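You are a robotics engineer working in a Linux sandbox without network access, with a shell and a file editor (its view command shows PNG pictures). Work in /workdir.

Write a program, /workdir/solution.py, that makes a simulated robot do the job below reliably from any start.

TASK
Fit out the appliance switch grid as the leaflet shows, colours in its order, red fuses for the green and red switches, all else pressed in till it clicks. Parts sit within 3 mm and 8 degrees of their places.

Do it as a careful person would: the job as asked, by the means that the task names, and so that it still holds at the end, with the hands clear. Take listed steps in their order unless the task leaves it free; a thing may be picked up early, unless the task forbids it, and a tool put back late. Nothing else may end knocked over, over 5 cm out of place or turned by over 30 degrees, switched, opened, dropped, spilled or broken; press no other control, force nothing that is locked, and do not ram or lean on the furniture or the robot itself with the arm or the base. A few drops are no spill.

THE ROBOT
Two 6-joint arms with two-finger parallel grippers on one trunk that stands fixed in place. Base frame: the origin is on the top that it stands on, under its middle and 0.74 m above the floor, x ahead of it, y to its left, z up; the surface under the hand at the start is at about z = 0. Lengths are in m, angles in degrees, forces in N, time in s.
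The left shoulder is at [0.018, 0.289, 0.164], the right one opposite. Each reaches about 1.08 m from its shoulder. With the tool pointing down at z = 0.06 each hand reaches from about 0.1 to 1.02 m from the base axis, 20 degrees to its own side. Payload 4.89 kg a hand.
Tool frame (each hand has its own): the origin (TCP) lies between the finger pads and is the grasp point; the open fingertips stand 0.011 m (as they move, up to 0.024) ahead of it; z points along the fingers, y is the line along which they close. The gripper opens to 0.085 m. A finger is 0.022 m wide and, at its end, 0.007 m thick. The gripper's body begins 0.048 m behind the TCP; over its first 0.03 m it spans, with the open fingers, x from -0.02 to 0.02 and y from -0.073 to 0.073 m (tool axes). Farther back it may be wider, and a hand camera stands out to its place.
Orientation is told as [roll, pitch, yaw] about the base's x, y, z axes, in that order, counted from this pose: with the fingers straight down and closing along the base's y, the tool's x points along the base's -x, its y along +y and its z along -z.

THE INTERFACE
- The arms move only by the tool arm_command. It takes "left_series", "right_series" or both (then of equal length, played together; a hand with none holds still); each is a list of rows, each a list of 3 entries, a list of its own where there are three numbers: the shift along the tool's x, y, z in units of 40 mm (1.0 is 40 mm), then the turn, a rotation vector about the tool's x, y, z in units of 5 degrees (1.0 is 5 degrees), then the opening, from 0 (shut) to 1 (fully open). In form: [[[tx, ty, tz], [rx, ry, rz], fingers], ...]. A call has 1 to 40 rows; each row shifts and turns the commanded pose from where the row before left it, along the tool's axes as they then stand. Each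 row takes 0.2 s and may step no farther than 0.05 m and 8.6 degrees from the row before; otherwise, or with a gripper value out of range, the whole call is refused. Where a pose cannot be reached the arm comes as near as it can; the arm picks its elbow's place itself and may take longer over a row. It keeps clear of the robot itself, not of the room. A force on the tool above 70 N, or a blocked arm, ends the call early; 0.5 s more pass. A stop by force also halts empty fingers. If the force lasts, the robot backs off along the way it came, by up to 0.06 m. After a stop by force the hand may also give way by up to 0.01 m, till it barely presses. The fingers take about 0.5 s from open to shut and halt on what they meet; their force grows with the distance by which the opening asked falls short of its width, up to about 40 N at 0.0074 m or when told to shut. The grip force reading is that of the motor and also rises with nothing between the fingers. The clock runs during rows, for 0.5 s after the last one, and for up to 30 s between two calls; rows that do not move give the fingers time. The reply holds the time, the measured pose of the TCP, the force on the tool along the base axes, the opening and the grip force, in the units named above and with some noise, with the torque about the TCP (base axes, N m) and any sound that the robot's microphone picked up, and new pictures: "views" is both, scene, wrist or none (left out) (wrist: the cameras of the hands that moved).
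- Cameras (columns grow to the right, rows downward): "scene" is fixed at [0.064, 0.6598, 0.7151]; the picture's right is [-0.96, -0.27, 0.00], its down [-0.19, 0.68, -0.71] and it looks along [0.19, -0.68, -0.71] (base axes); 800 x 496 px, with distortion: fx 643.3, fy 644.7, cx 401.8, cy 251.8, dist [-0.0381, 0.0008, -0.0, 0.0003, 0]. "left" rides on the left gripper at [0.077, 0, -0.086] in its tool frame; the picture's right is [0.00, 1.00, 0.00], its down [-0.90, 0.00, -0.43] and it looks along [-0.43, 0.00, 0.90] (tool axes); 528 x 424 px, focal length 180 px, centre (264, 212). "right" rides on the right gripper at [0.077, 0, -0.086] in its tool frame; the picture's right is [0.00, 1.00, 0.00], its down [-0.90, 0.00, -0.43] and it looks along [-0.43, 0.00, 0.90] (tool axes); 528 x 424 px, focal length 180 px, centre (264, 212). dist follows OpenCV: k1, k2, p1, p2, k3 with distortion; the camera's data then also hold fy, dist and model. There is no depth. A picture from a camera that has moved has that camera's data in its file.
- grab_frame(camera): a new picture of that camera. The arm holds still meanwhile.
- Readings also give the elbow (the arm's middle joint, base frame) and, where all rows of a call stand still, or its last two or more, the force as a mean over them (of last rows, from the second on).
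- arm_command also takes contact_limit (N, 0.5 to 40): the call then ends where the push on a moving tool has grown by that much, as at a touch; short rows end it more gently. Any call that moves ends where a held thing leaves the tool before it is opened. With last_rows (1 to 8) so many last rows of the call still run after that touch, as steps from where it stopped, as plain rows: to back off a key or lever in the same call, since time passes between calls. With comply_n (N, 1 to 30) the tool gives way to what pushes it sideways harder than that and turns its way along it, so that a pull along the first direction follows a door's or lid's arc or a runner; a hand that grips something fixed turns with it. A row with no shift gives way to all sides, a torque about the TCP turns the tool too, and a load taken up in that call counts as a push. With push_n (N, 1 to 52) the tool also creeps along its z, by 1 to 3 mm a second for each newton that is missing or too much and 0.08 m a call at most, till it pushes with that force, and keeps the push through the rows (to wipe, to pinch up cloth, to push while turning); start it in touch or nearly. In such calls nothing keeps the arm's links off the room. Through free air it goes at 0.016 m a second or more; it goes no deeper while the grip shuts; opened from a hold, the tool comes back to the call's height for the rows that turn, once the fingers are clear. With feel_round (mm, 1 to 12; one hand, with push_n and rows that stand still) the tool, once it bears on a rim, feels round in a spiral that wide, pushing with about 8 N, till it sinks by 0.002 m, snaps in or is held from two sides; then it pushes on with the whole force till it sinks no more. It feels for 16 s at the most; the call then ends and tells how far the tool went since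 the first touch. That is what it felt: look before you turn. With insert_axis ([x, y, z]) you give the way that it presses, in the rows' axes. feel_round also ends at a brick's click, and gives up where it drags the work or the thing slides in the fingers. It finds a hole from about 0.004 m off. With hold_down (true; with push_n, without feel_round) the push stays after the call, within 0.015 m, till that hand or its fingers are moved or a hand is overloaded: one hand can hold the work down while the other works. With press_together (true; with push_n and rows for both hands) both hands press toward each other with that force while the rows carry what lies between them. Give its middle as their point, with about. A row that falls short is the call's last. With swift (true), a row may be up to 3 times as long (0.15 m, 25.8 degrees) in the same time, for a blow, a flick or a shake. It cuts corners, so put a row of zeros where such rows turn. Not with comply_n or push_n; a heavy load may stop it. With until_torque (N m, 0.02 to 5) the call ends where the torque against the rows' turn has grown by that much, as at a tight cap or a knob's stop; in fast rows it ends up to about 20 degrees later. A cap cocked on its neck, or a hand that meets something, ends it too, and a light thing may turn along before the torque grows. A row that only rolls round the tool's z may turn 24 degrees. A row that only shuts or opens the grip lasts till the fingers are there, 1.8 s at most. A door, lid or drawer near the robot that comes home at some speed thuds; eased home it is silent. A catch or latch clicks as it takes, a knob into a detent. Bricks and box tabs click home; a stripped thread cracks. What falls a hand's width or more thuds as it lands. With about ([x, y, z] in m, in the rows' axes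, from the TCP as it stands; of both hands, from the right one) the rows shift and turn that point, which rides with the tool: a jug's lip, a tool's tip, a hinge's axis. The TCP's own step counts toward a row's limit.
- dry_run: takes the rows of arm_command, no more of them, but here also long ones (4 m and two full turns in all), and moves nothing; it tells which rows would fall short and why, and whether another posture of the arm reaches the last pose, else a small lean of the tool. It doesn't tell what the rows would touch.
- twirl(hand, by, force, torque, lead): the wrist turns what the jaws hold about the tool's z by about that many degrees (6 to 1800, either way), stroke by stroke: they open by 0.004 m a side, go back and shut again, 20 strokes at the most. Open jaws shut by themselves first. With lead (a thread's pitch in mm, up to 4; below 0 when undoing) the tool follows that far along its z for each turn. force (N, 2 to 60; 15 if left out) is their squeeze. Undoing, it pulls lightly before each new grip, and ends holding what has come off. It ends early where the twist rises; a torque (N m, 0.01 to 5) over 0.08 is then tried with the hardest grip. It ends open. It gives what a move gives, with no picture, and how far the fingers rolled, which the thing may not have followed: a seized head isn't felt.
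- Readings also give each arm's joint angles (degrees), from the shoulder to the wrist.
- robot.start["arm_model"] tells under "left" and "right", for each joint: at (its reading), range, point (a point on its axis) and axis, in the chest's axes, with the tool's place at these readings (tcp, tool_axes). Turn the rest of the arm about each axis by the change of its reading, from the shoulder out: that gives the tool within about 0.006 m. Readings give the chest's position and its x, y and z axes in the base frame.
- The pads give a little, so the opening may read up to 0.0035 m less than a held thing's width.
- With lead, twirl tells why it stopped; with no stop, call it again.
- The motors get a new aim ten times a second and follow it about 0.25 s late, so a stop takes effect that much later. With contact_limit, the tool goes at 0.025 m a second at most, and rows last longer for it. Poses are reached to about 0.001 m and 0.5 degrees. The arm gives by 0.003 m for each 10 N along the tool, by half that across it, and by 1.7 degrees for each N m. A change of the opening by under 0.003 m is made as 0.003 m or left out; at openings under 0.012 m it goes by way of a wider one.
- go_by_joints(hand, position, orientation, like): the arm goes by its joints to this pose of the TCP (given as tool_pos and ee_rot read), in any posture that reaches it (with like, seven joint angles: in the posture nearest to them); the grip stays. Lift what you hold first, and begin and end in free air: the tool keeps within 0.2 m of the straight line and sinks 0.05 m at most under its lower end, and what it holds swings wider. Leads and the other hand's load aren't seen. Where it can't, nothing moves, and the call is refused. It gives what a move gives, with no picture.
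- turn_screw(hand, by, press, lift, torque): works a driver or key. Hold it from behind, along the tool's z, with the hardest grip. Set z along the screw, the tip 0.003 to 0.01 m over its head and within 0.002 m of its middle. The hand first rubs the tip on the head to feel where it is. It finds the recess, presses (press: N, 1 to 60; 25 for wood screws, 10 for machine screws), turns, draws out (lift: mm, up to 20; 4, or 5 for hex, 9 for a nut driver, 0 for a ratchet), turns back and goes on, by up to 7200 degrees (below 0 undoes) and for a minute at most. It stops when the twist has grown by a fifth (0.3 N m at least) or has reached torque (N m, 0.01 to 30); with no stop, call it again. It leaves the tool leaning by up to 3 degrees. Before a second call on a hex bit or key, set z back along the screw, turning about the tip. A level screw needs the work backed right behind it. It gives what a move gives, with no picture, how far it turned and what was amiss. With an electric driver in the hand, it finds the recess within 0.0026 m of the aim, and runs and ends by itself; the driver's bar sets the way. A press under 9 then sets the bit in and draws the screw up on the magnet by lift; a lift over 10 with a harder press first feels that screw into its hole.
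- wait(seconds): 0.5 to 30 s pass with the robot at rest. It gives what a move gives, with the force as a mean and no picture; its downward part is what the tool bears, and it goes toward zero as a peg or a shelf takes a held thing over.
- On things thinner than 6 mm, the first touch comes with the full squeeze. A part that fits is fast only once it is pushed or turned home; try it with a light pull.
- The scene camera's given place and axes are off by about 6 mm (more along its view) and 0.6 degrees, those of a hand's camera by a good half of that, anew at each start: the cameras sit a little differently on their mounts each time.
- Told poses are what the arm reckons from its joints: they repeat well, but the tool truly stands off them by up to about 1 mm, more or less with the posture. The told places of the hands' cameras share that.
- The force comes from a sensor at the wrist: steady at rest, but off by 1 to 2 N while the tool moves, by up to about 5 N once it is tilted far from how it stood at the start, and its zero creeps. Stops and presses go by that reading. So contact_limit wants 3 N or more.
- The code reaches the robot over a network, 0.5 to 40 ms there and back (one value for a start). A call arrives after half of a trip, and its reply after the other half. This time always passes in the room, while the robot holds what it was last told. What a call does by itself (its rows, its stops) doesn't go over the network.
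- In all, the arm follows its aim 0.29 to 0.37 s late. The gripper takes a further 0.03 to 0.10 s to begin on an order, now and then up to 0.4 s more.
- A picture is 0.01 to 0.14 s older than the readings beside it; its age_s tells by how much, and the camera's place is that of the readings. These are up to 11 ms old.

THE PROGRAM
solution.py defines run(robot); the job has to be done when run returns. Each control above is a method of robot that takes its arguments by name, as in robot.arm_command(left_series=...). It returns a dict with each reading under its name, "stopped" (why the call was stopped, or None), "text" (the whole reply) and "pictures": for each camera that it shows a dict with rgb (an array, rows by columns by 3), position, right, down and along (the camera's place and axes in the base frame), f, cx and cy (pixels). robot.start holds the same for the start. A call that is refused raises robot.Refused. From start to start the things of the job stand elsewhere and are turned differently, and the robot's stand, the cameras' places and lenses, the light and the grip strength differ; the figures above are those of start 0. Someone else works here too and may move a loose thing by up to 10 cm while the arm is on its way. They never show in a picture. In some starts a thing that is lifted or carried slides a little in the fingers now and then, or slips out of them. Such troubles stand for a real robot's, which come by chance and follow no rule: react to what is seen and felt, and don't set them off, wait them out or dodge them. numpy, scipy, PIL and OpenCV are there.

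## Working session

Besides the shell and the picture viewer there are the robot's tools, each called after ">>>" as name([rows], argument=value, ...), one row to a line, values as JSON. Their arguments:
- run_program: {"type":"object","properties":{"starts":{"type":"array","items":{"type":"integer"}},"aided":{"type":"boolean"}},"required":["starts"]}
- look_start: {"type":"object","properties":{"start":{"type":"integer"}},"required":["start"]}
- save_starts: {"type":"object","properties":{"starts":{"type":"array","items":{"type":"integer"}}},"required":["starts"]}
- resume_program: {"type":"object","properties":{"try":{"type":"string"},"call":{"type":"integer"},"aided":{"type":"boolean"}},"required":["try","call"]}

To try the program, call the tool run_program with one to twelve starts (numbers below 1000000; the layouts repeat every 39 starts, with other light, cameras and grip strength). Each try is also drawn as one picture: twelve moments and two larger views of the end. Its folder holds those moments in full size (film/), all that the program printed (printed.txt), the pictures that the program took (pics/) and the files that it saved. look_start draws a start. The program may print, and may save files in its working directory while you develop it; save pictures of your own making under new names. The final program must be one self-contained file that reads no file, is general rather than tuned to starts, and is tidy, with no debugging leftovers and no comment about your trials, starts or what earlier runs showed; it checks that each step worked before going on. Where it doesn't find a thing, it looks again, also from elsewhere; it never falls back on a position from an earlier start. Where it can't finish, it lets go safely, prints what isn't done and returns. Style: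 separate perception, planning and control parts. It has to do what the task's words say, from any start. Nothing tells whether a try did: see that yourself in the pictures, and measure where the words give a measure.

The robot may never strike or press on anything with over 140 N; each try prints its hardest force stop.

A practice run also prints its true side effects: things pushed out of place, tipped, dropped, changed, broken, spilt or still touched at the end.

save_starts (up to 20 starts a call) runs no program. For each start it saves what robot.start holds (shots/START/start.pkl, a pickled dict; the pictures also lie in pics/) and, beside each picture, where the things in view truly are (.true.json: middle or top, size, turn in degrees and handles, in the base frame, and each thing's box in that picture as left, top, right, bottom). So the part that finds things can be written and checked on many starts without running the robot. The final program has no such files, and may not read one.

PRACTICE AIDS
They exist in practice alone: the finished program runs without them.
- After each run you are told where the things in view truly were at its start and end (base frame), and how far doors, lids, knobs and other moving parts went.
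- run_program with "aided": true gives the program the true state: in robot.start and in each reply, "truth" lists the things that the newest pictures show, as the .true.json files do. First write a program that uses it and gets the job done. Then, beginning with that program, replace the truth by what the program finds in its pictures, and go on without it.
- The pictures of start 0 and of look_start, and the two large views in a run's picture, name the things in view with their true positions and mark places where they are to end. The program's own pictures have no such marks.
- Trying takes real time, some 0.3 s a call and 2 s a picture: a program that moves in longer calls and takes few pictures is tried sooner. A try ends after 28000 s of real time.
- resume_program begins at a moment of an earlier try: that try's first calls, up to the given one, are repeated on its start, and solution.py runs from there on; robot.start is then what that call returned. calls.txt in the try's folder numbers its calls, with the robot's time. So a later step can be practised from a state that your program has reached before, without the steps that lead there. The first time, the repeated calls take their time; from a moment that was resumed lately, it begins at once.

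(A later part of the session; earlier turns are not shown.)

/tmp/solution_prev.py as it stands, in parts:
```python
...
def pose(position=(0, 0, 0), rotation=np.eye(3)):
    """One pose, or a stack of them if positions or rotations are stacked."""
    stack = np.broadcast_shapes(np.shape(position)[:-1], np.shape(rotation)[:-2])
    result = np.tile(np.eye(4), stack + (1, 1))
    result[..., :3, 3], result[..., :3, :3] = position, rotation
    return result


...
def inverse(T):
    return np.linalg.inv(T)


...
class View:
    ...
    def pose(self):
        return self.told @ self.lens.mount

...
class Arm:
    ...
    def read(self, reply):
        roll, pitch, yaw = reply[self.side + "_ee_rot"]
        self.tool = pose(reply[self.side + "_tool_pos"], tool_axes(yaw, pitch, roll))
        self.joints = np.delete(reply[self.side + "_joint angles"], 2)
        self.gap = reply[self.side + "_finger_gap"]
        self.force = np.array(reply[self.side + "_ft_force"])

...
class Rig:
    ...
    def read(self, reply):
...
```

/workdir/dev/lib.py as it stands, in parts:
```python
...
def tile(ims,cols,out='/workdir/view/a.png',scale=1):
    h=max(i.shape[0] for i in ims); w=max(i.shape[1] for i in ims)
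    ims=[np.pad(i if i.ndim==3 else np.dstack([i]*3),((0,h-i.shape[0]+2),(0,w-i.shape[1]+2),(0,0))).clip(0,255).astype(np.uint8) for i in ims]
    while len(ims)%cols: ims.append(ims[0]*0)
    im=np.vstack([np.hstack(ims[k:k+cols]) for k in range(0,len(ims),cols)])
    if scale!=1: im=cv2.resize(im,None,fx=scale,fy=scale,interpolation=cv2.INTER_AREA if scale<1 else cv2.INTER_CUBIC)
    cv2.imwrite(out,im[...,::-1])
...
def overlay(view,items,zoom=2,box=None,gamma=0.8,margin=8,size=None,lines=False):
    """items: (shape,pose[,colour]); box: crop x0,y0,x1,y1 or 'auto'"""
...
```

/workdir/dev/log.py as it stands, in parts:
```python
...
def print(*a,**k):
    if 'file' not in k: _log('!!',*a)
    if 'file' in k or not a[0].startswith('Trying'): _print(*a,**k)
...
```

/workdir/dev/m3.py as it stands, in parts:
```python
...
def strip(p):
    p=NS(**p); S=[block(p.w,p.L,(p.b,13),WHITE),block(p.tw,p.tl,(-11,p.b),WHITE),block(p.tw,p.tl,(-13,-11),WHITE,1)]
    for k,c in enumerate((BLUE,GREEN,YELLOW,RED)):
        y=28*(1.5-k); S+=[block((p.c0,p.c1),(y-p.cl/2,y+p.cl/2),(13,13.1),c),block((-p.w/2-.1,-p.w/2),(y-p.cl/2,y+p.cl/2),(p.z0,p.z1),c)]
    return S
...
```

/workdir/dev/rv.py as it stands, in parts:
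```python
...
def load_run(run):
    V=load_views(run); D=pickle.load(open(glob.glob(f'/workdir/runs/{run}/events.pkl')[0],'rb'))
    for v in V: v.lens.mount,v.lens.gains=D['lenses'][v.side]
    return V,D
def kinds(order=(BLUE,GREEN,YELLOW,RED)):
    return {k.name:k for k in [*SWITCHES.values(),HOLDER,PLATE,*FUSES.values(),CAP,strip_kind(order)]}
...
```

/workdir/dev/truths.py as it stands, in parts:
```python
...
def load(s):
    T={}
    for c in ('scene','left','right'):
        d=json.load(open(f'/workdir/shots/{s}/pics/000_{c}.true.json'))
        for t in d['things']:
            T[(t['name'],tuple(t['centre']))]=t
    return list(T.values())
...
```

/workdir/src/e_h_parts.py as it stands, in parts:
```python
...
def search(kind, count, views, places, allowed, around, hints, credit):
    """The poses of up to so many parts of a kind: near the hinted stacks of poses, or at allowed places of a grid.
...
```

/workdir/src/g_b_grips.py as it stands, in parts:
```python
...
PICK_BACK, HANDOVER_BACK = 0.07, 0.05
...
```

```bash
cd /workdir && grep -n 'PICK fuse holder' runs/022_start157/log.txt | head -1; awk '/PICK fuse holder/{f=1} f' runs/022_start157/log.txt | grep -v 'text: touch' | cut -c1-175 | head -150
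```

```text
91:[258 509s 730r p87] PICK fuse holder right at 325.9 134.2 32.0 -0.3 0.6 -0.4 w 30.0 open 44.0 merit 53 tilt 1
[258 509s 730r p87] PICK fuse holder right at 325.9 134.2 32.0 -0.3 0.6 -0.4 w 30.0 open 44.0 merit 53 tilt 1
[261 515s 733r p88]   confirm fuse holder 0.44 d -0.5 0.1 -0.0 0.2 -0.0 1.0
[263 520s 736r p88]   feel left -0.7 0.1 0.2 -0.1 0.3 -0.0 F 0 0 -1
[264 522s 739r p88]   shut 29.9 F 0 1 -1
[265 524s 742r p89]   fit_held fuse holder 0.77 d -0.1 -0.2 0.0 0.0 -0.1 -0.0
[265 524s 742r p89] INSERT fuse holder right 48.0 42.0 43.0 0 grasp -0.0 -0.2 34.3 -127.2 127.2 -0.1
[267 525s 745r p90]    text: stopped in row 6 (right hand): the held thing left the tool
[267 525s 745r p90] !! Trying again: stopped in row 6 (right hand): the held thing left the tool; the commanded pose is now the measured one
[268 526s 745r p90]   shut 0.0 F 0 1 -1
[277 542s 757r p93]   board d -0.2 0.1 0.2 -0.1 0.3 -0.1
[301 582s 789r p104]    credit fuse holder 0.26>0.21 339.2 49.7 57.1 -2.0 94.8 -151.3
[301 582s 794r p104]    credit fuse holder 0.46>0.41 339.5 46.1 55.8 0.6 79.5 -161.3
[301 582s 794r p104] update 11 views [ 0.21 -0.08] [0.47 0.18] 8s lost [] new [('fuse holder', '339.5 46.1 55.8 0.6 79.5 -161.3')]
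[301 582s 797r p104] PICK fuse holder right at 325.6 180.5 31.4 -0.1 -0.3 179.8 w 30.0 open 44.0 merit 53 tilt 0
[304 597s 806r p105]   confirm fuse holder 0.56 d 0.2 -0.3 -0.0 -0.1 0.1 0.2
[306 602s 809r p105]   feel left -0.4 -0.5 -0.1 0.1 -0.1 -0.1 F 0 0 -1
[307 603s 812r p105]   shut 29.9 F 0 0 -0
[308 606s 815r p106]   fit_held fuse holder 0.76 d -0.1 0.0 -0.1 0.0 0.0 -0.0
[308 606s 815r p106] INSERT fuse holder right 48.0 14.0 43.0 0 grasp -0.7 0.0 33.9 -127.3 -127.3 0.1
[310 608s 819r p107]   fit_held fuse holder 0.61 d 0.0 0.1 0.1 0.0 0.1 -0.0
[311 610s 823r p108] !! Trying again: the arm fell short
[312 611s 825r p108]   shut 29.9 F -0 -11 14
[312 611s 825r p108] PUTDOWN right
[315 619s 837r p108]    text: stopped in row 20 (right hand): touch
[315 619s 837r p108]   feel left -0.5 -0.1 9.4 0.1 0.0 0.3 F 0 0 0
[323 632s 849r p111]   board d 0.0 0.8 0.4 -0.2 0.3 0.1
[347 670s 879r p122]    credit fuse holder 0.52>0.52 315.5 158.4 31.0 0.1 0.5 -179.7
[347 670s 880r p122]    credit fuse holder 0.52>0.52 315.5 158.4 31.0 0.3 -0.0 0.3
[347 670s 880r p122] update 11 views [0.19 0.03] [0.45 0.29] 3s lost [] new [('fuse holder', '315.5 158.4 31.0 0.1 0.5 -179.7')]
[347 670s 883r p122] PICK fuse holder right at 315.5 158.4 31.0 0.1 0.5 -179.7 w 30.0 open 44.0 merit 53 tilt 0
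[352 686s 893r p123]   confirm fuse holder 0.52 d 0.0 0.0 0.0 -0.4 0.0 -0.1
[354 690s 896r p123]   feel left 0.3 -0.7 -0.1 -0.2 0.2 -0.0 F 0 1 -0
[355 692s 898r p123]   shut 29.9 F -0 1 -0
[356 694s 901r p124]   fit_held fuse holder 0.78 d -0.4 -0.1 -0.2 0.0 0.0 -0.0
[356 694s 901r p124] INSERT fuse holder right 48.0 -14.0 43.0  grasp -1.0 -0.1 33.7 -127.3 -127.2 -0.0
[358 696s 905r p125]   fit_held fuse holder 0.54 d -0.2 0.0 -0.1 0.0 -0.1 -0.0
[359 698s 908r p126]   fit_held fuse holder 0.63 d 0.1 -0.1 0.1 0.0 -0.0 -0.0
[359 698s 908r p126]   board d -0.2 0.4 -0.3 0.0 0.1 -0.1
[361 702s 917r p126]    text: stopped in row 10 (right hand): touch
[361 702s 917r p126]   feel left 0.3 0.1 16.5 -0.0 0.0 -0.1 F 0 0 0
[364 708s 930r p126]    text: heard: snap
[365 709s 934r p126]   push 45  went 0.3 0.6 -16.4 0.3 -0.1 0.1 F -1 2 5 z 75.4 75.5
[367 712s 938r p127]   board d 0.4 -0.1 -0.3 -0.0 0.1 0.1
[367 712s 938r p127]   clicked True
[367 712s 941r p127] PICK fuse holder left at 318.6 296.9 25.0 -76.9 47.2 -50.3 w 32.0 open 46.0 merit 38 tilt 4
[372 724s 949r p128]   confirm fuse holder 0.47 d -0.3 0.1 -0.1 0.1 -0.0 0.7
[374 729s 953r p128]   feel left 1.0 -0.1 0.1 -0.2 -0.0 0.0 F -1 -0 0
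[375 730s 956r p128]   shut 31.9 F -0 -1 0
[376 733s 959r p129]   fit_held fuse holder 0.49 d -0.1 0.2 0.0 -0.0 -0.0 -0.0
[376 733s 959r p129] HANDOVER from left
[378 738s 965r p130]   fit_held fuse holder 0.50 d -0.2 0.1 -0.0 0.0 0.1 0.0
[381 743s 971r p131]   fit_held fuse holder 0.62 d 0.3 0.4 0.6 -0.1 -0.1 0.1
[383 747s 975r p131]   feel left 0.3 0.6 0.3 -0.1 -0.0 0.1 F 1 -1 -2
[384 749s 977r p131]   shut 29.9 F 1 -1 -1
[386 752s 980r p131] INSERT fuse holder right 48.0 -42.0 43.0  grasp 0.8 0.0 34.1 127.3 127.3 0.0
[390 758s 988r p132]   fit_held fuse holder 0.71 d -0.2 -0.2 -0.1 0.0 -0.2 -0.0
[391 760s 991r p133]   fit_held fuse holder 0.64 d -0.2 -0.1 -0.2 0.0 -0.1 -0.0
[391 760s 992r p133]   board d -0.1 0.1 -0.3 0.0 0.1 -0.1
[393 765s 1001r p133]    text: stopped in row 10 (right hand): touch
[393 765s 1001r p133]   feel left 0.3 0.5 15.7 0.0 -0.2 -0.0 F 0 2 0
[396 770s 1013r p133]    text: heard: snap
[397 771s 1016r p133]   push 45  went 0.3 0.6 -16.4 0.1 0.1 0.2 F 2 2 4 z 74.8 74.9
[399 775s 1020r p134]   board d 0.3 0.0 -0.4 0.0 0.1 0.0
[399 775s 1020r p134]   clicked True
[399 775s 1023r p134] PICK fuse holder right at 153.0 234.3 12.8 -45.5 91.7 -97.6 w 32.0 open 46.0 merit 24 tilt 4
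[402 782s 1029r p135]   confirm fuse holder 0.45 d 0.0 -0.2 -0.0 -0.0 -0.1 0.9
[404 787s 1032r p135]   feel left 0.2 0.7 -0.3 -0.2 -0.0 -0.0 F 1 0 -0
[405 788s 1033r p135]   shut 31.9 F 1 0 -0
[406 790s 1036r p136]   fit_held fuse holder 0.64 d 0.3 0.4 0.2 -0.0 -0.1 0.0
[406 790s 1036r p136] HANDOVER from right
[406 790s 1036r p136] !! Trying again: the other hand cannot take the fuse holder
[407 792s 1037r p136]   shut 31.9 F 0 1 -1
[407 792s 1037r p136] PUTDOWN right
[410 800s 1047r p136]    text: stopped in row 21 (right hand): touch
[410 800s 1047r p136]   feel left -0.1 0.3 9.0 -0.1 -0.3 0.0 F 0 1 -0
[420 817s 1062r p139]   board d -0.3 -0.3 0.4 -0.0 0.3 0.1
[444 858s 1095r p150]    credit fuse holder 0.43>0.43 316.4 152.9 24.4 -0.6 -123.1 131.0
[444 858s 1097r p150]    credit fuse holder 0.43>0.43 316.4 152.9 24.4 -0.6 -123.1 131.0
[444 858s 1097r p150] update 11 views [0.19 0.02] [0.45 0.28] 3s lost [] new [('fuse holder', '316.4 152.9 24.4 -0.6 -123.1 131.0')]
[444 858s 1100r p150] PICK fuse holder right at 316.4 152.9 24.4 -0.6 -123.1 131.0 w 32.0 open 46.0 merit 25 tilt 4
[447 868s 1107r p151]   confirm fuse holder 0.50 d 0.2 -0.0 -0.0 0.1 -0.0 0.1
[449 872s 1110r p151]   feel left 0.1 -0.4 -0.0 -0.0 0.0 -0.3 F -1 1 -2
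[450 874s 1113r p151]   shut 31.9 F -0 1 -1
[451 876s 1116r p152]   fit_held fuse holder 0.71 d -0.2 -0.2 -0.1 -0.0 -0.2 0.0
[451 876s 1116r p152] HANDOVER from right
[451 876s 1116r p152] !! Trying again: the other hand cannot take the fuse holder
[452 878s 1118r p152]   shut 31.9 F -0 1 -2
[452 878s 1118r p152] PUTDOWN right
[455 884s 1126r p152]    text: stopped in row 21 (right hand): touch
[455 884s 1126r p152]   feel left 0.0 0.5 8.7 -0.2 -0.1 0.1 F 0 1 0
[463 898s 1138r p155]   board d 0.3 -0.2 0.5 -0.1 0.3 0.1
[487 936s 1169r p166]    credit fuse holder 0.44>0.44 316.3 153.3 24.6 -0.6 123.2 -131.0
[487 936s 1170r p166]    credit fuse holder 0.44>0.44 316.3 153.3 24.6 86.4 0.4 0.2
[487 936s 1170r p166] update 11 views [0.19 0.02] [0.45 0.28] 3s lost [] new [('fuse holder', '316.3 153.3 24.6 -0.6 123.2 -131.0')]
[487 936s 1173r p166] PICK fuse holder right at 316.3 153.3 24.6 -0.6 123.2 -131.0 w 32.0 open 46.0 merit 25 tilt 4
[492 952s 1184r p167]   confirm fuse holder 0.51 d 0.3 -0.2 -0.0 -0.1 -0.0 0.2
[494 957s 1187r p167]   feel left -0.3 -0.0 -0.6 -0.2 0.2 0.1 F 0 1 -0
[495 959s 1190r p167]   shut 31.9 F 0 1 -0
[496 961s 1193r p168]   fit_held fuse holder 0.67 d -0.2 -0.0 -0.1 -0.0 -0.2 0.0
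[496 961s 1193r p168] HANDOVER from right
[496 961s 1193r p168] !! Trying again: the other hand cannot take the fuse holder
[497 962s 1194r p168]   shut 31.9 F 1 1 -2
[497 962s 1194r p168] PUTDOWN right
[500 969s 1201r p168]    text: stopped in row 21 (right hand): touch
[500 969s 1201r p168]   feel left 0.4 0.1 9.1 0.3 -0.0 0.0 F -0 1 0
[508 983s 1214r p171]   board d -0.1 -0.1 0.6 -0.2 0.3 -0.0
[532 1021s 1248r p182]    credit fuse holder 0.44>0.44 316.6 152.6 24.2 -0.5 123.0 -131.1
[532 1021s 1250r p182]    credit fuse holder 0.44>0.44 316.6 152.6 24.1 86.3 0.4 0.3
[532 1021s 1250r p182] update 11 views [0.19 0.02] [0.45 0.28] 3s lost [] new [('fuse holder', '316.6 152.6 24.1 86.3 0.4 0.3')]
[532 1021s 1253r p182] PICK fuse holder right at 316.6 152.6 24.1 86.3 0.4 0.3 w 32.0 open 46.0 merit 25 tilt 4
[537 1038s 1267r p183]   confirm fuse holder 0.51 d 0.1 -0.1 0.0 -0.0 -0.0 0.1
[539 1042s 1271r p183]   feel left -0.1 0.1 0.0 0.3 -0.1 0.0 F -1 0 -0
[540 1044s 1273r p183]   shut 31.9 F 0 1 -1
[541 1047s 1276r p184]   fit_held fuse holder 0.56 d -0.5 -0.3 -0.3 -0.0 0.0 0.0
[541 1047s 1276r p184] HANDOVER from right
[541 1047s 1276r p184] !! Trying again: the other hand cannot take the fuse holder
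[542 1048s 1277r p184]   shut 31.9 F -0 1 -2
[542 1048s 1277r p184] PUTDOWN right
[545 1054s 1286r p184]    text: stopped in row 22 (right hand): touch
[545 1054s 1286r p184]   feel left 0.7 0.4 8.7 -0.2 -0.1 0.1 F 0 1 -0
[553 1068s 1300r p187]   board d 0.1 0.1 0.5 -0.1 0.3 0.0
[577 1106s 1336r p198]    credit fuse holder 0.43>0.43 316.9 152.2 24.4 86.4 0.1 -0.1
[577 1106s 1338r p198]    credit fuse holder 0.43>0.43 316.9 152.2 24.4 0.2 -123.1 131.2
[577 1106s 1338r p198] update 11 views [0.19 0.02] [0.45 0.28] 3s lost [] new [('fuse holder', '316.9 152.2 24.4 0.2 -123.1 131.2')]
[577 1106s 1341r p198] PICK fuse holder right at 316.9 152.2 24.4 0.2 -123.1 131.2 w 32.0 open 46.0 merit 25 tilt 4
[582 1123s 1355r p199]   confirm fuse holder 0.45 d 0.0 -0.0 -0.0 0.0 0.0 0.1
[584 1128s 1359r p199]   feel left 0.0 0.2 0.6 -0.3 -0.3 0.4 F -1 0 -1
[585 1129s 1361r p199]   shut 31.9 F -0 1 -0
[586 1132s 1364r p200]   fit_held fuse holder 0.50 d 0.3 -0.3 0.2 -0.0 -0.4 0.0
[586 1132s 1364r p200] HANDOVER from right
[586 1132s 1364r p200] !! Trying again: the other hand cannot take the fuse holder
[587 1133s 1365r p200]   shut 31.9 F -0 1 -1
[587 1133s 1365r p200] PUTDOWN right
[590 1139s 1374r p200]    text: stopped in row 20 (right hand): touch
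[590 1139s 1374r p200]   feel left 0.2 0.1 10.1 0.0 0.0 0.0 F 0 1 -0
[598 1153s 1387r p203]   board d -0.1 -0.0 0.4 -0.1 0.3 0.0
[622 1191s 1421r p214]    credit fuse holder 0.45>0.45 316.6 152.5 24.5 -0.2 123.0 -131.4
[622 1191s 1423r p214]    credit fuse holder 0.45>0.45 316.6 152.5 24.5 -0.2 123.0 -131.4
[622 1191s 1423r p214] update 11 views [0.19 0.02] [0.45 0.28] 3s lost [] new [('fuse holder', '316.6 152.5 24.5 -0.2 123.0 -131.4')]
[622 1191s 1426r p214] PICK fuse holder right at 316.6 152.5 24.5 -0.2 123.0 -131.4 w 32.0 open 46.0 merit 25 tilt 4
[627 1207s 1438r p215]   confirm fuse holder 0.50 d 0.1 0.3 -0.0 0.0 -0.0 -0.1
[629 1212s 1441r p215]   feel left 0.6 0.3 0.4 0.1 0.2 0.2 F -0 1 0
[630 1214s 1444r p215]   shut 31.9 F -0 1 0
[631 1216s 1448r p216]   fit_held fuse holder 0.57 d 0.1 -0.2 0.1 -0.0 -0.0 0.0
[631 1216s 1448r p216] HANDOVER from right
[631 1216s 1448r p216] !! Trying again: the other hand cannot take the fuse holder
[632 1217s 1449r p216]   shut 31.9 F -1 0 -2
[632 1217s 1449r p216] PUTDOWN right
[635 1224s 1457r p216]    text: stopped in row 22 (right hand): touch
[635 1224s 1457r p216]   feel left 0.2 -0.0 8.4 -0.1 -0.1 -0.3 F 0 0 0
```

```bash
cd /workdir && show(){ echo "== $1 $2"; sed -n "$2p" runs/022_start$1/log.txt | grep -v 'text: stopped in row.*touch' | cut -c1-165; }; show 164 42,56; show 164 66,80;  show 164 163,192; show 157 2,11
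```

```text
== 164 42,56
[154 312s 498r p57]    plan_pick yellow switch 8s None 172.7 379.0 24.5 86.9 -5.3 -6.3
[154 312s 498r p57] DRAG 172.7 379.0 24.5 86.9 -5.3 -6.3
[155 322s 506r p57]   shut 0.0 F -0 -1 0
[160 336s 522r p57]   feel left -0.4 -0.7 4.7 -0.2 0.0 0.1 F -2 0 0
[162 341s 531r p57] !! Trying again: the yellow switch had to be drawn into the open
[170 359s 551r p60]   board d -0.3 -0.1 0.3 0.0 0.2 0.1
[195 408s 604r p70]    credit yellow switch 0.51>0.51 201.9 372.2 24.7 86.6 -5.5 -6.0
[195 408s 604r p70] update 10 views [0.07 0.23] [0.33 0.49] 3s lost [] new [('yellow switch', '201.9 372.2 24.7 86.6 -5.5 -6.0')]
[195 408s 605r p70] PICK red switch right at 103.0 195.1 13.3 -31.9 105.2 -110.9 w 32.0 open 46.0 merit 38 tilt 3
[200 423s 618r p71]   confirm red switch 0.45 d 0.0 0.3 -0.0 0.1 0.1 -0.3
[202 428s 622r p71]   feel left -0.1 0.7 -0.1 -0.2 0.0 0.2 F -0 0 0
[203 428s 623r p71]   shut 32.0 F 0 0 1
[204 431s 626r p72]   fit_held red switch 0.55 d -0.2 0.0 -0.0 0.0 -0.1 0.1
[204 431s 626r p72] HANDOVER from right
== 164 66,80
[221 466s 669r p76]   feel left 0.3 -0.5 15.4 -0.1 0.2 0.1 F -0 -0 0
[224 471s 679r p76]    text: heard: snap
[225 472s 682r p76]   push 45  went 0.2 -0.3 -17.3 -0.2 -0.1 -0.1 F 1 -2 0 z 75.0 75.1
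[227 475s 685r p77]   board d 0.1 0.2 0.4 0.0 0.0 -0.1
[227 475s 685r p77]   clicked True
[227 475s 691r p77] PICK yellow switch right at 203.1 372.3 24.7 86.6 -5.4 -6.0 w 32.0 open 41.0 merit 7 tilt 29
[232 491s 701r p78]   confirm yellow switch 0.44 d -1.3 -1.3 -0.1 -0.3 -0.0 0.9
[234 495s 704r p78]   feel left 0.7 -0.6 -0.1 0.1 -0.0 0.1 F -1 0 1
[235 496s 706r p78]   shut 33.7 F -1 0 2
[236 498s 709r p79] !! Trying again: the yellow switch is out of the grip
[237 499s 710r p79]   shut 33.7 F -2 0 0
[237 499s 710r p79] PUTDOWN right
[240 509s 720r p79]   feel left -0.5 -0.5 10.5 -0.2 -0.2 -0.1 F 0 0 1
[248 522s 730r p82]   board d -1.4 -0.1 0.4 -0.1 0.2 -0.1
== 164 163,192
[398 833s 1135r p121] PICK fuse holder left at 104.8 282.2 12.8 83.4 -26.2 -28.7 w 32.0 open 47.0 merit -1 tilt 47
[401 846s 1144r p122]   confirm fuse holder 0.44 d 0.1 -1.0 -0.0 -0.1 -0.0 -0.2
[403 851s 1147r p122]   feel left 0.6 0.2 -0.8 -0.1 0.1 -0.0 F -2 0 -2
[404 852s 1149r p122]   shut 36.3 F -2 -0 2
[406 856s 1151r p122] !! Trying again: the fingers did not get the fuse holder
[414 871s 1164r p125]   board d -0.9 0.2 0.6 0.1 0.2 0.1
[434 909s 1194r p134]    credit fuse holder 0.47>0.47 104.5 282.1 13.5 85.0 -24.0 -24.7
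[434 909s 1196r p134]    credit fuse holder 0.47>0.47 104.5 282.1 13.5 85.0 -24.0 -24.7
[434 909s 1196r p134] update 9 views [0.03 0.15] [0.23 0.41] 2s lost [] new [('fuse holder', '104.5 282.1 13.5 85.0 -24.0 -24.7')]
[434 909s 1206r p134] PICK fuse holder left at 104.5 282.1 13.5 85.0 -24.0 -24.7 w 32.0 open 58.0 merit 3 tilt 47
[437 929s 1221r p135]   confirm fuse holder 0.68 d 0.0 -1.6 -0.3 -0.0 0.2 -0.1
[439 934s 1225r p135]   feel left 0.2 0.4 0.3 -0.1 -0.0 -0.1 F -2 0 -2
[440 935s 1227r p135]   shut 36.3 F -2 0 -2
[442 938s 1229r p135] !! Trying again: the fingers did not get the fuse holder
[450 955s 1245r p138]   board d -0.2 -0.2 0.6 -0.1 0.2 -0.1
[470 988s 1276r p147]    credit fuse holder 0.46>0.46 103.3 282.5 13.3 85.1 -22.5 -23.7
[470 988s 1277r p147]    credit fuse holder 0.46>0.46 103.3 282.5 13.3 -28.4 -107.6 113.1
[470 988s 1277r p147] update 9 views [0.03 0.15] [0.23 0.41] 2s lost [] new [('fuse holder', '103.3 282.5 13.3 85.1 -22.5 -23.7')]
[470 988s 1286r p147] PICK fuse holder left at 103.3 282.5 13.3 85.1 -22.5 -23.7 w 30.0 open 44.0 merit 1 tilt 27
[473 1002s 1297r p148]   confirm fuse holder 0.53 d 0.2 -0.6 0.0 -0.1 0.0 -0.5
[475 1007s 1301r p148]   feel left -0.3 -0.1 0.1 -0.1 -0.1 -0.1 F -2 -0 -1
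[476 1008s 1303r p148]   shut 30.0 F -1 -0 -1
[477 1011s 1307r p149]   fit_held fuse holder 0.70 d 0.1 0.2 0.1 0.0 -0.0 -0.0
[477 1011s 1307r p149] HANDOVER from left
[477 1011s 1307r p149] !! Trying again: the other hand cannot take the fuse holder
[478 1012s 1308r p149]   shut 30.0 F -1 -0 -1
[478 1012s 1308r p149] PUTDOWN left
[481 1022s 1323r p149]   feel left 1.2 0.3 7.4 0.0 0.0 -0.1 F -0 0 -0
[491 1039s 1340r p152]   board d 0.3 0.4 0.7 0.2 0.1 0.2
== 157 2,11
[94 164s 341r p44] PICK blue switch right at 174.7 103.7 13.5 6.1 -120.8 -126.7 w 32.0 open 35.0 merit 24 tilt 3
[99 205s 370r p45]   confirm blue switch 0.57 d 0.1 -0.5 -0.0 0.1 0.1 0.6
[101 210s 374r p45]   feel left -0.3 -0.0 0.3 0.2 0.1 0.0 F 0 0 -0
[102 211s 375r p45]   shut 0.0 F -2 1 7
[104 214s 378r p45] !! Trying again: the fingers did not get the blue switch
[110 225s 388r p48]   board d 0.4 -0.3 0.3 -0.1 0.1 -0.1
[134 268s 425r p59]    credit blue switch 0.26>0.21 174.6 105.9 13.6 6.8 -123.8 -128.8
[134 268s 426r p59]    credit blue switch 0.49>0.49 164.7 105.5 13.2 4.0 -121.4 -128.2
[134 268s 426r p59] update 11 views [ 0.04 -0.03] [0.3  0.23] 3s lost [] new [('blue switch', '164.7 105.5 13.2 4.0 -121.4 -128.2')]
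[134 268s 427r p59] PICK green switch right at 269.5 137.1 25.0 44.2 93.1 99.5 w 32.0 open 46.0 merit 38 tilt 4
```

```bash
cd /workdir && show(){ echo "== $1 $2"; sed -n "$2p" runs/022_start$1/log.txt | grep -v 'text: stopped in row.*touch' | cut -c1-165; }; show 192 37,53; show 192 302,320; show 192 335,350; show 184 34,52; show 184 109,120; show 184 306,322; show 184 340,353; grep -n '70\|force' runs/022_start184/log.txt | grep text | cut -c1-250
```

```text
== 192 37,53
[142 288s 476r p56] PICK yellow switch right at 157.1 330.3 25.2 74.3 52.5 56.7 w 30.0 open 44.0 merit 6 tilt 11
[147 311s 495r p57]   confirm yellow switch 0.55 d 0.7 1.4 -0.0 -0.1 0.0 0.3
[149 316s 498r p57]   feel left 0.4 -0.6 -0.4 -0.3 0.1 0.1 F 0 -0 0
[150 317s 501r p57]   shut 30.0 F 1 -0 0
[151 320s 505r p58]   fit_held yellow switch 0.50 d -0.1 -1.1 -0.1 0.0 0.1 -0.1
[151 320s 505r p58] HANDOVER from right
[151 320s 505r p58] !! Trying again: the other hand cannot take the yellow switch
[152 321s 506r p58]   shut 30.0 F 0 -1 -1
[152 321s 506r p58] PUTDOWN right
[155 329s 516r p58]   feel left 0.0 0.7 7.5 0.4 -0.1 0.1 F 0 0 -0
[163 342s 529r p61]   board d 0.1 0.9 0.6 0.2 0.2 -0.1
[189 387s 572r p72]    credit yellow switch 0.55>0.55 216.9 281.2 25.2 87.2 -0.4 -0.3
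[189 387s 574r p72]    credit yellow switch 0.54>0.54 216.9 281.0 25.3 0.3 -124.0 130.0
[189 387s 574r p72] update 11 views [0.09 0.15] [0.35 0.41] 3s lost [] new [('yellow switch', '216.9 281.2 25.2 87.2 -0.4 -0.3')]
[189 387s 575r p72] PICK red switch right at 266.4 180.7 25.5 63.4 72.2 76.3 w 32.0 open 46.0 merit 38 tilt 3
[194 401s 585r p73]   confirm red switch 0.51 d -0.4 0.0 -0.0 0.0 -0.1 0.5
== 192 302,320
[547 1065s 1514r p162]   clicked True
[547 1065s 1514r p162] PICK fuse cap left at 140.4 -193.3 8.0 -2.7 90.0 -1.0 w 15.8 open 29.8 merit 34 tilt 2
[552 1076s 1523r p163]   confirm fuse cap 0.49 d -0.7 -0.7 -0.0 -0.0 0.0 -0.3
[554 1081s 1527r p163]   feel left 0.6 -0.3 -0.7 0.1 0.0 -0.3 F 1 1 0
[555 1082s 1528r p163]   shut 15.6 F 1 1 0
[556 1084s 1531r p164]   fit_held fuse cap 0.31 d -0.2 -0.2 -0.1 -0.0 -180.0 -0.0
[556 1084s 1531r p164] HANDOVER from left
[556 1084s 1531r p164] !! Trying again: the other hand cannot take the fuse cap
[557 1085s 1532r p164]   shut 15.6 F 1 1 -0
[557 1085s 1532r p164] PUTDOWN left
[560 1094s 1545r p164]   feel left 0.0 0.4 9.0 -0.3 0.1 -0.1 F 2 1 0
[570 1113s 1566r p167]   board d 0.0 -0.2 1.4 0.2 0.2 -0.1
[594 1154s 1606r p178]    credit fuse cap 0.55>0.55 342.8 -149.6 20.0 -70.1 -68.6 -69.5
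[594 1154s 1606r p178]    credit fuse cap 0.55>0.55 342.8 -149.6 20.0 -69.6 -69.4 -70.5
[594 1154s 1606r p178] update 11 views [ 0.21 -0.28] [ 0.47 -0.02] 1s lost [] new [('fuse cap', '342.8 -149.6 20.0 -69.6 -69.4 -70.5')]
[594 1154s 1607r p178] PICK fuse cap left at 342.8 -149.6 20.0 -69.6 -69.4 -70.5 w 15.8 open 29.8 merit 35 tilt 1
[597 1162s 1614r p179]   confirm fuse cap 0.58 d 0.3 -0.3 -0.0 0.0 -0.0 1.2
[599 1167s 1618r p179]   feel left 0.6 -0.4 0.1 -0.1 0.1 -0.3 F 1 1 -0
== 192 335,350
[623 1212s 1691r p185]   board d 0.2 0.0 0.4 0.1 0.1 -0.0
[623 1212s 1691r p185]   clicked True
[623 1212s 1691r p185] PICK name strip left at 385.8 127.3 19.5 -100.7 -42.7 -99.6 w 26.0 open 40.0 merit 35 tilt 1
[628 1223s 1701r p186]   confirm name strip 0.79 d -1.3 -2.0 -0.0 -0.0 -0.1 0.2
[630 1227s 1705r p186]   feel left 0.8 -1.0 0.6 0.1 -0.3 0.2 F 1 1 0
[631 1228s 1707r p186]   shut 18.5 F -1 2 9
[633 1232s 1711r p186] !! Trying again: the fingers did not get the name strip
[641 1246s 1727r p189]   board d -0.0 0.1 1.6 0.2 0.3 0.0
[665 1286s 1764r p200]    credit name strip 0.01>0.01 372.8 61.7 25.0 0.0 -0.0 -0.4
[665 1286s 1764r p200]    credit name strip 0.57>0.57 384.3 125.2 18.8 -100.1 -43.0 -99.9
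[665 1286s 1768r p200]    credit name strip 0.50>0.50 384.3 125.2 18.8 -100.0 -43.0 -100.0
[665 1286s 1768r p200] update 11 views [ 0.25 -0.  ] [0.51 0.26] 5s lost [] new [('name strip', '384.3 125.2 18.8 -100.1 -43.0 -99.9')]
[665 1286s 1769r p200] PICK name strip right at 384.3 125.2 18.8 -100.1 -43.0 -99.9 w 26.0 open 40.0 merit 34 tilt 0
[670 1302s 1781r p201]   confirm name strip 0.80 d 0.3 0.3 0.0 0.3 0.2 -0.1
[672 1306s 1784r p201]   feel left 0.5 0.4 0.6 -0.0 -0.2 -0.1 F 0 -0 -1
[673 1308s 1786r p201]   shut 25.7 F 0 -0 -0
== 184 34,52
[153 295s 484r p59]   fit_held green switch 0.56 d 0.2 0.2 0.1 0.0 0.0 -0.0
[153 295s 485r p59]   board d -0.0 0.2 0.0 0.1 0.1 -0.1
[155 300s 494r p59]   feel left -0.4 -0.2 15.0 0.2 0.1 0.2 F -0 -1 -0
[158 304s 505r p59]    text: heard: snap
[159 306s 509r p59]   push 45  went 0.1 -0.4 -16.4 -0.2 -0.1 -0.0 F 0 0 3 z 75.1 75.1
[161 308s 512r p60]   board d -0.1 -0.2 -0.1 0.0 0.2 0.1
[161 308s 512r p60]   clicked True
[161 308s 514r p60] PICK yellow switch right at 187.3 291.6 21.7 -54.9 29.0 -58.6 w 32.0 open 52.0 merit 30 tilt 18
[166 320s 523r p61]   confirm yellow switch 0.50 d 0.5 0.3 0.0 -0.3 -0.0 0.7
[168 325s 527r p61]   feel left 0.0 -0.1 0.0 -0.1 -0.1 -0.1 F 0 0 -0
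[169 326s 529r p61]   shut 34.3 F 1 0 1
[170 328s 533r p62] !! Trying again: the yellow switch is out of the grip
[171 329s 534r p62]   shut 34.0 F 1 0 -1
[171 329s 534r p62] PUTDOWN right
[174 339s 545r p62]   feel left 1.2 0.7 10.3 0.4 0.1 -0.2 F 1 0 -1
[182 351s 556r p65]   board d 0.6 -0.3 0.0 0.0 0.2 -0.1
[206 400s 598r p76]    credit yellow switch 0.47>0.47 531.5 -242.7 12.8 -67.8 65.0 -70.0
== 184 109,120
[286 554s 783r p95]   clicked True
[286 554s 785r p95] PICK fuse holder left at 301.3 289.2 25.8 -71.4 -59.2 62.3 w 32.0 open 46.0 merit 39 tilt 3
[289 561s 790r p96]   confirm fuse holder 0.58 d 0.4 -0.8 -0.0 0.1 0.1 -0.4
[291 566s 794r p96]   feel left 0.2 -0.4 -0.2 -0.1 -0.0 -0.0 F 0 -1 0
[292 567s 794r p96]   shut 0.0 F 0 -1 -0
[294 570s 796r p96] !! Trying again: the fingers did not get the fuse holder
[302 585s 808r p99]   board d 0.3 -0.3 0.4 0.0 0.3 -0.2
[326 624s 843r p110]    credit fuse holder 0.47>0.47 346.3 206.3 25.2 -69.8 -60.9 65.1
[326 624s 843r p110] update 11 views [0.17 0.16] [0.43 0.42] 5s lost [] new [('fuse holder', '346.3 206.3 25.2 -69.8 -60.9 65.1')]
[326 624s 846r p110] PICK fuse holder left at 346.3 206.3 25.2 -69.8 -60.9 65.1 w 32.0 open 46.0 merit 39 tilt 4
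[329 636s 853r p111]   confirm fuse holder 0.42 d -0.6 0.7 0.0 0.0 -0.0 0.2
[331 640s 856r p111]   feel left -0.1 0.3 -0.4 -0.1 -0.1 -0.2 F 0 0 1
== 184 306,322
[581 1130s 1542r p178]   clicked True
[581 1130s 1555r p178] PICK fuse cap left at 182.3 -98.9 8.0 5.8 -89.8 1.1 w 15.8 open 29.8 merit 10 tilt 3
[586 1153s 1571r p179]   confirm fuse cap 0.63 d 0.0 0.3 -0.0 0.0 -0.0 0.5
[588 1157s 1575r p179]   feel left -0.1 0.4 -0.1 0.1 0.2 0.1 F 0 0 -0
[589 1158s 1576r p179]   shut 15.8 F -0 -0 -0
[590 1161s 1580r p180]   fit_held fuse cap 0.50 d 0.2 -0.3 0.2 0.0 -0.0 -0.0
[590 1161s 1580r p180] HANDOVER from left
[590 1161s 1580r p180] !! Trying again: the other hand cannot take the fuse cap
[591 1162s 1582r p180]   shut 15.8 F 1 -0 -0
[591 1162s 1582r p180] PUTDOWN left
[594 1171s 1595r p180]   feel left -0.1 -0.5 8.8 -0.1 0.1 -0.1 F 1 -0 1
[604 1190s 1613r p183]   board d 0.4 -0.2 1.1 -0.1 0.2 -0.0
[628 1232s 1651r p194]    credit fuse cap 0.69>0.69 517.0 132.0 8.0 -2.8 -90.0 1.1
[628 1232s 1652r p194]    credit fuse cap 0.68>0.68 517.0 132.0 8.0 -3.8 -89.9 2.1
[628 1232s 1652r p194] update 11 views [0.39 0.  ] [0.64 0.26] 1s lost [] new [('fuse cap', '517.0 132.0 8.0 -2.8 -90.0 1.1')]
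[628 1232s 1652r p194] PICK fuse cap left at 517.0 132.0 8.0 -2.8 -90.0 1.1 w 15.8 open 29.8 merit 36 tilt 2
== 184 340,353
[657 1286s 1738r p201]   clicked True
[657 1286s 1738r p201] PICK name strip left at 432.6 67.2 19.3 -90.9 -51.6 -91.6 w 26.0 open 40.0 merit 35 tilt 0
[662 1297s 1747r p202]   confirm name strip 0.76 d -0.0 0.2 -0.0 -0.1 -0.1 0.1
[664 1302s 1750r p202]   feel left -0.4 -0.2 0.3 -0.3 0.3 -0.1 F 1 0 0
[665 1303s 1752r p202]    text: stopped in row 1 (left hand): the force on the tool passed its limit at 70 N (the readings are from after the stop)
[665 1303s 1752r p202]   shut 19.5 F -2 2 5
[667 1306s 1755r p202] !! Trying again: the fingers did not get the name strip
[675 1321s 1770r p205]   board d 0.1 0.3 0.9 -0.1 0.3 -0.0
[699 1364s 1808r p216]    credit name strip 0.01>0.01 421.0 8.7 25.2 -0.7 0.2 179.7
[699 1364s 1809r p216]    credit name strip 0.52>0.52 433.6 67.2 19.7 -91.0 -52.2 -91.1
[699 1364s 1813r p216]    credit name strip 0.45>0.45 433.6 67.2 19.7 -91.0 -52.2 -91.1
[699 1364s 1813r p216] update 11 views [ 0.3  -0.06] [0.56 0.2 ] 5s lost [] new [('name strip', '433.6 67.2 19.7 -91.0 -52.2 -91.1')]
[699 1364s 1813r p216] PICK name strip right at 433.6 67.2 19.7 -91.0 -52.2 -91.1 w 26.0 open 40.0 merit 34 tilt 0
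[704 1380s 1825r p217]   confirm name strip 0.79 d 0.3 -0.3 -0.0 0.1 0.1 0.1
86:[252 487s 703r p87]    text: heard: snap
344:[665 1303s 1752r p202]    text: stopped in row 1 (left hand): the force on the tool passed its limit at 70 N (the readings are from after the stop)
```

```bash
cd /workdir/dev && cat rv.py && python rv.py 022_start184 202 217
```

```text
from lib import *
def load_run(run):
    V=load_views(run); D=pickle.load(open(glob.glob(f'/workdir/runs/{run}/events.pkl')[0],'rb'))
    for v in V: v.lens.mount,v.lens.gains=D['lenses'][v.side]
    return V,D
def kinds(order=(BLUE,GREEN,YELLOW,RED)):
    return {k.name:k for k in [*SWITCHES.values(),HOLDER,PLATE,*FUSES.values(),CAP,strip_kind(order)]}
def world_of(V,D,which=0):
    e=[e for e in D['events'] if e[0]=='update'][which]; info=e[6]
    W=World(info['board'],info['leaflet'],D['cloth']); order=read_order(V[:60],W.leaflet) or (BLUE,GREEN,YELLOW,RED)
    W.expect([x for st in leaflet_steps(order) for x in st]); K={p.kind.name:p.kind for p in W.lost}
    for n,T in e[5]: W._take_in(K[n],T)
    for s,d in zip(W.slots,info['done']): s.done=d
    return W,K
def show(V,D,pics,K=None,size=260,cols=4,margin=14,both=True):
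    K=K or kinds(); ims=[]
    for e in D['events']:
        if e[0] in('held','confirm') and e[2][0] in pics:
            v=V[e[2][0]]; k=K[e[1]]
            a=overlay(v,[(k.shape,e[5]),(k.shape,e[3],(255,0,255))][:1+both],box='auto',size=size,margin=margin)
            ims.append(label(a,f'{e[2][0]} {e[0]} {e[6]:.2f}'))
    tile(ims,cols)
if __name__=='__main__':
    V,D=load_run(sys.argv[1]); show(V,D,[int(a) for a in sys.argv[2:]])
```

```bash
cd /workdir/dev && cat > t42.py <<'E'
from rv import *
V,D=load_run('022_start184'); K=kinds(); ims=[]
for e in D['events']:
    if e[0]=='confirm' and e[2][0] in (202,217):
        v=V[e[2][0]]; k=K[e[1]]
        print(e[2],np.round(inverse(e[5])@(v.tool@pose(PICK_BACK*Z)) if hasattr(v,'tool') else 0,4))
        ims+= [overlay(v,[],box='auto',size=400,margin=14) if 0 else overlay(v,[(k.shape,e[5])],box='auto',size=420,margin=30)]
raw=pickle.load(open('/workdir/runs/022_start184/views.pkl','rb'))
for i in (202,217):
    e=[e for e in D['events'] if e[0]=='confirm' and e[2][0]==i][0]
    print(i,np.round(inverse(e[3])@raw[i]['tool']@pose(PICK_BACK*Z),4))
    ims.append(cv2.resize(V[i].rgb[60:330,130:400] if hasattr(V[i],'rgb') else cv2.imdecode(raw[i]['picture']['rgb'],1)[60:330,130:400],(420,420),interpolation=cv2.INTER_CUBIC))
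tile(ims,2)
E
python t42.py
```

```text
[202] [[ 0.      0.0038 -1.      0.0242]
 [-1.      0.0011 -0.     -0.023 ]
 [ 0.0011  1.      0.0038  0.0004]
 [ 0.      0.      0.      1.    ]]
[217] [[-0.0026  0.0019 -1.      0.0207]
 [-1.     -0.006   0.0026 -0.0247]
 [-0.006   1.      0.0019  0.0002]
 [ 0.      0.      0.      1.    ]]
202 [[-0.0015  0.0043 -1.      0.0242]
 [-1.      0.      0.0015 -0.0231]
 [ 0.      1.      0.0043  0.0012]
 [ 0.      0.      0.      1.    ]]
217 [[-0.0002  0.0037 -1.      0.0207]
 [-1.     -0.0069  0.0002 -0.0255]
 [-0.0068  1.      0.0037  0.0005]
 [ 0.      0.      0.      1.    ]]
```

View /workdir/view/a.png

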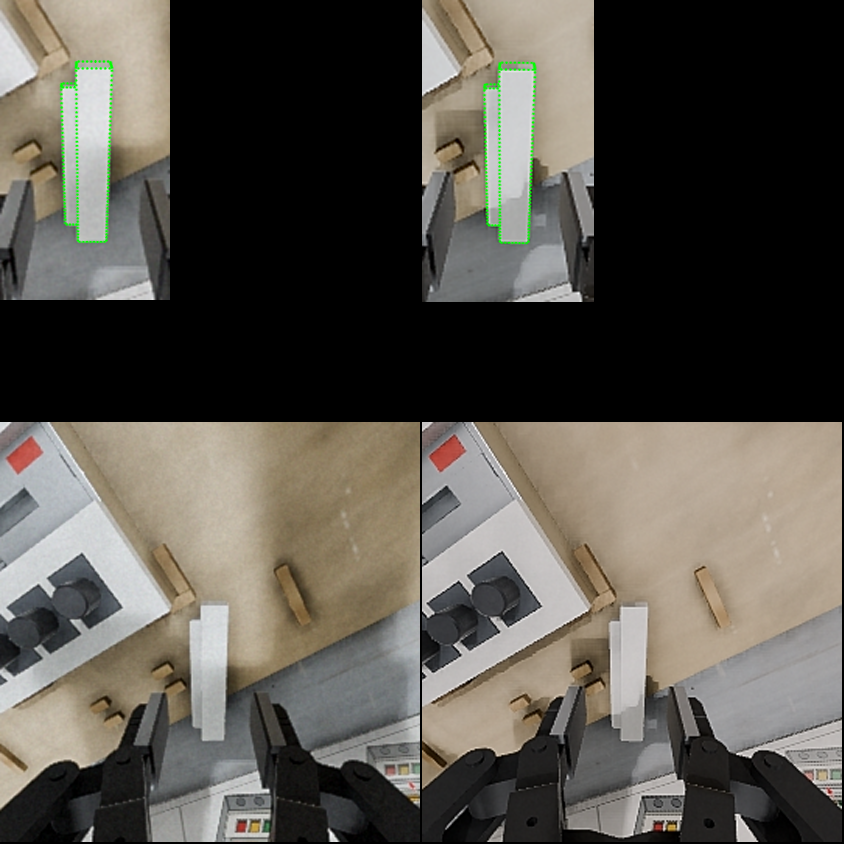

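```bash
cd /workdir && python - <<'E'
import glob,re
for f in sorted(glob.glob('runs/*/log.txt')):
    L=open(f).read().splitlines()
    for i,l in enumerate(L):
        m=re.search(r'PICK (.*) at .* w ([\d.]+) open ([\d.]+) merit (\S+) tilt (\d+)',l)
        if m and round(float(m[3])-float(m[2])) not in (14,7,3):
            nxt=' '.join(x.split(']',1)[1].strip()[:45] for x in L[i+1:i+7] if 'shut' in x or '!!' in x or 'HANDOVER' in x)
            print(f[5:-8],m[1],m[2],m[3],m[4],m[5],'|',nxt[:130])
E
```

```text
019_start79 blue switch right 32.0 58.0 23 27 | shut 0.0 F -6 -0 15 !! Trying again: the fingers did not get the  !! Trying again: there is no free way
020_start120 fuse holder left 30.0 50.0 41 26 | shut 30.7 F -1 2 5
020_start120 fuse holder left 32.0 52.0 34 8 | shut 33.3 F 0 1 6 HANDOVER from left
020_start123 fuse holder left 32.0 52.0 30 23 | shut 33.6 F -0 1 2 !! Trying again: the fingers did not get the 
020_start123 fuse holder left 32.0 52.0 30 23 | shut 33.6 F -0 1 2 !! Trying again: the fingers did not get the 
020_start123 fuse holder left 32.0 52.0 22 22 | shut 33.6 F -0 1 1 !! Trying again: the fingers did not get the 
020_start123 fuse holder left 32.0 52.0 22 22 | shut 33.2 F -1 2 5 HANDOVER from left
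022_start164 yellow switch right 32.0 41.0 7 29 | shut 33.7 F -1 0 2 !! Trying again: the yellow switch is out of  shut 33.7 F -2 0 0
022_start164 fuse holder left 32.0 47.0 -1 47 | shut 36.3 F -2 -0 2 !! Trying again: the fingers did not get the 
022_start164 fuse holder left 32.0 58.0 3 47 | shut 36.3 F -2 0 -2 !! Trying again: the fingers did not get the 
022_start184 yellow switch right 32.0 52.0 30 18 | shut 34.3 F 1 0 1 !! Trying again: the yellow switch is out of  shut 34.0 F 1 0 -1
```

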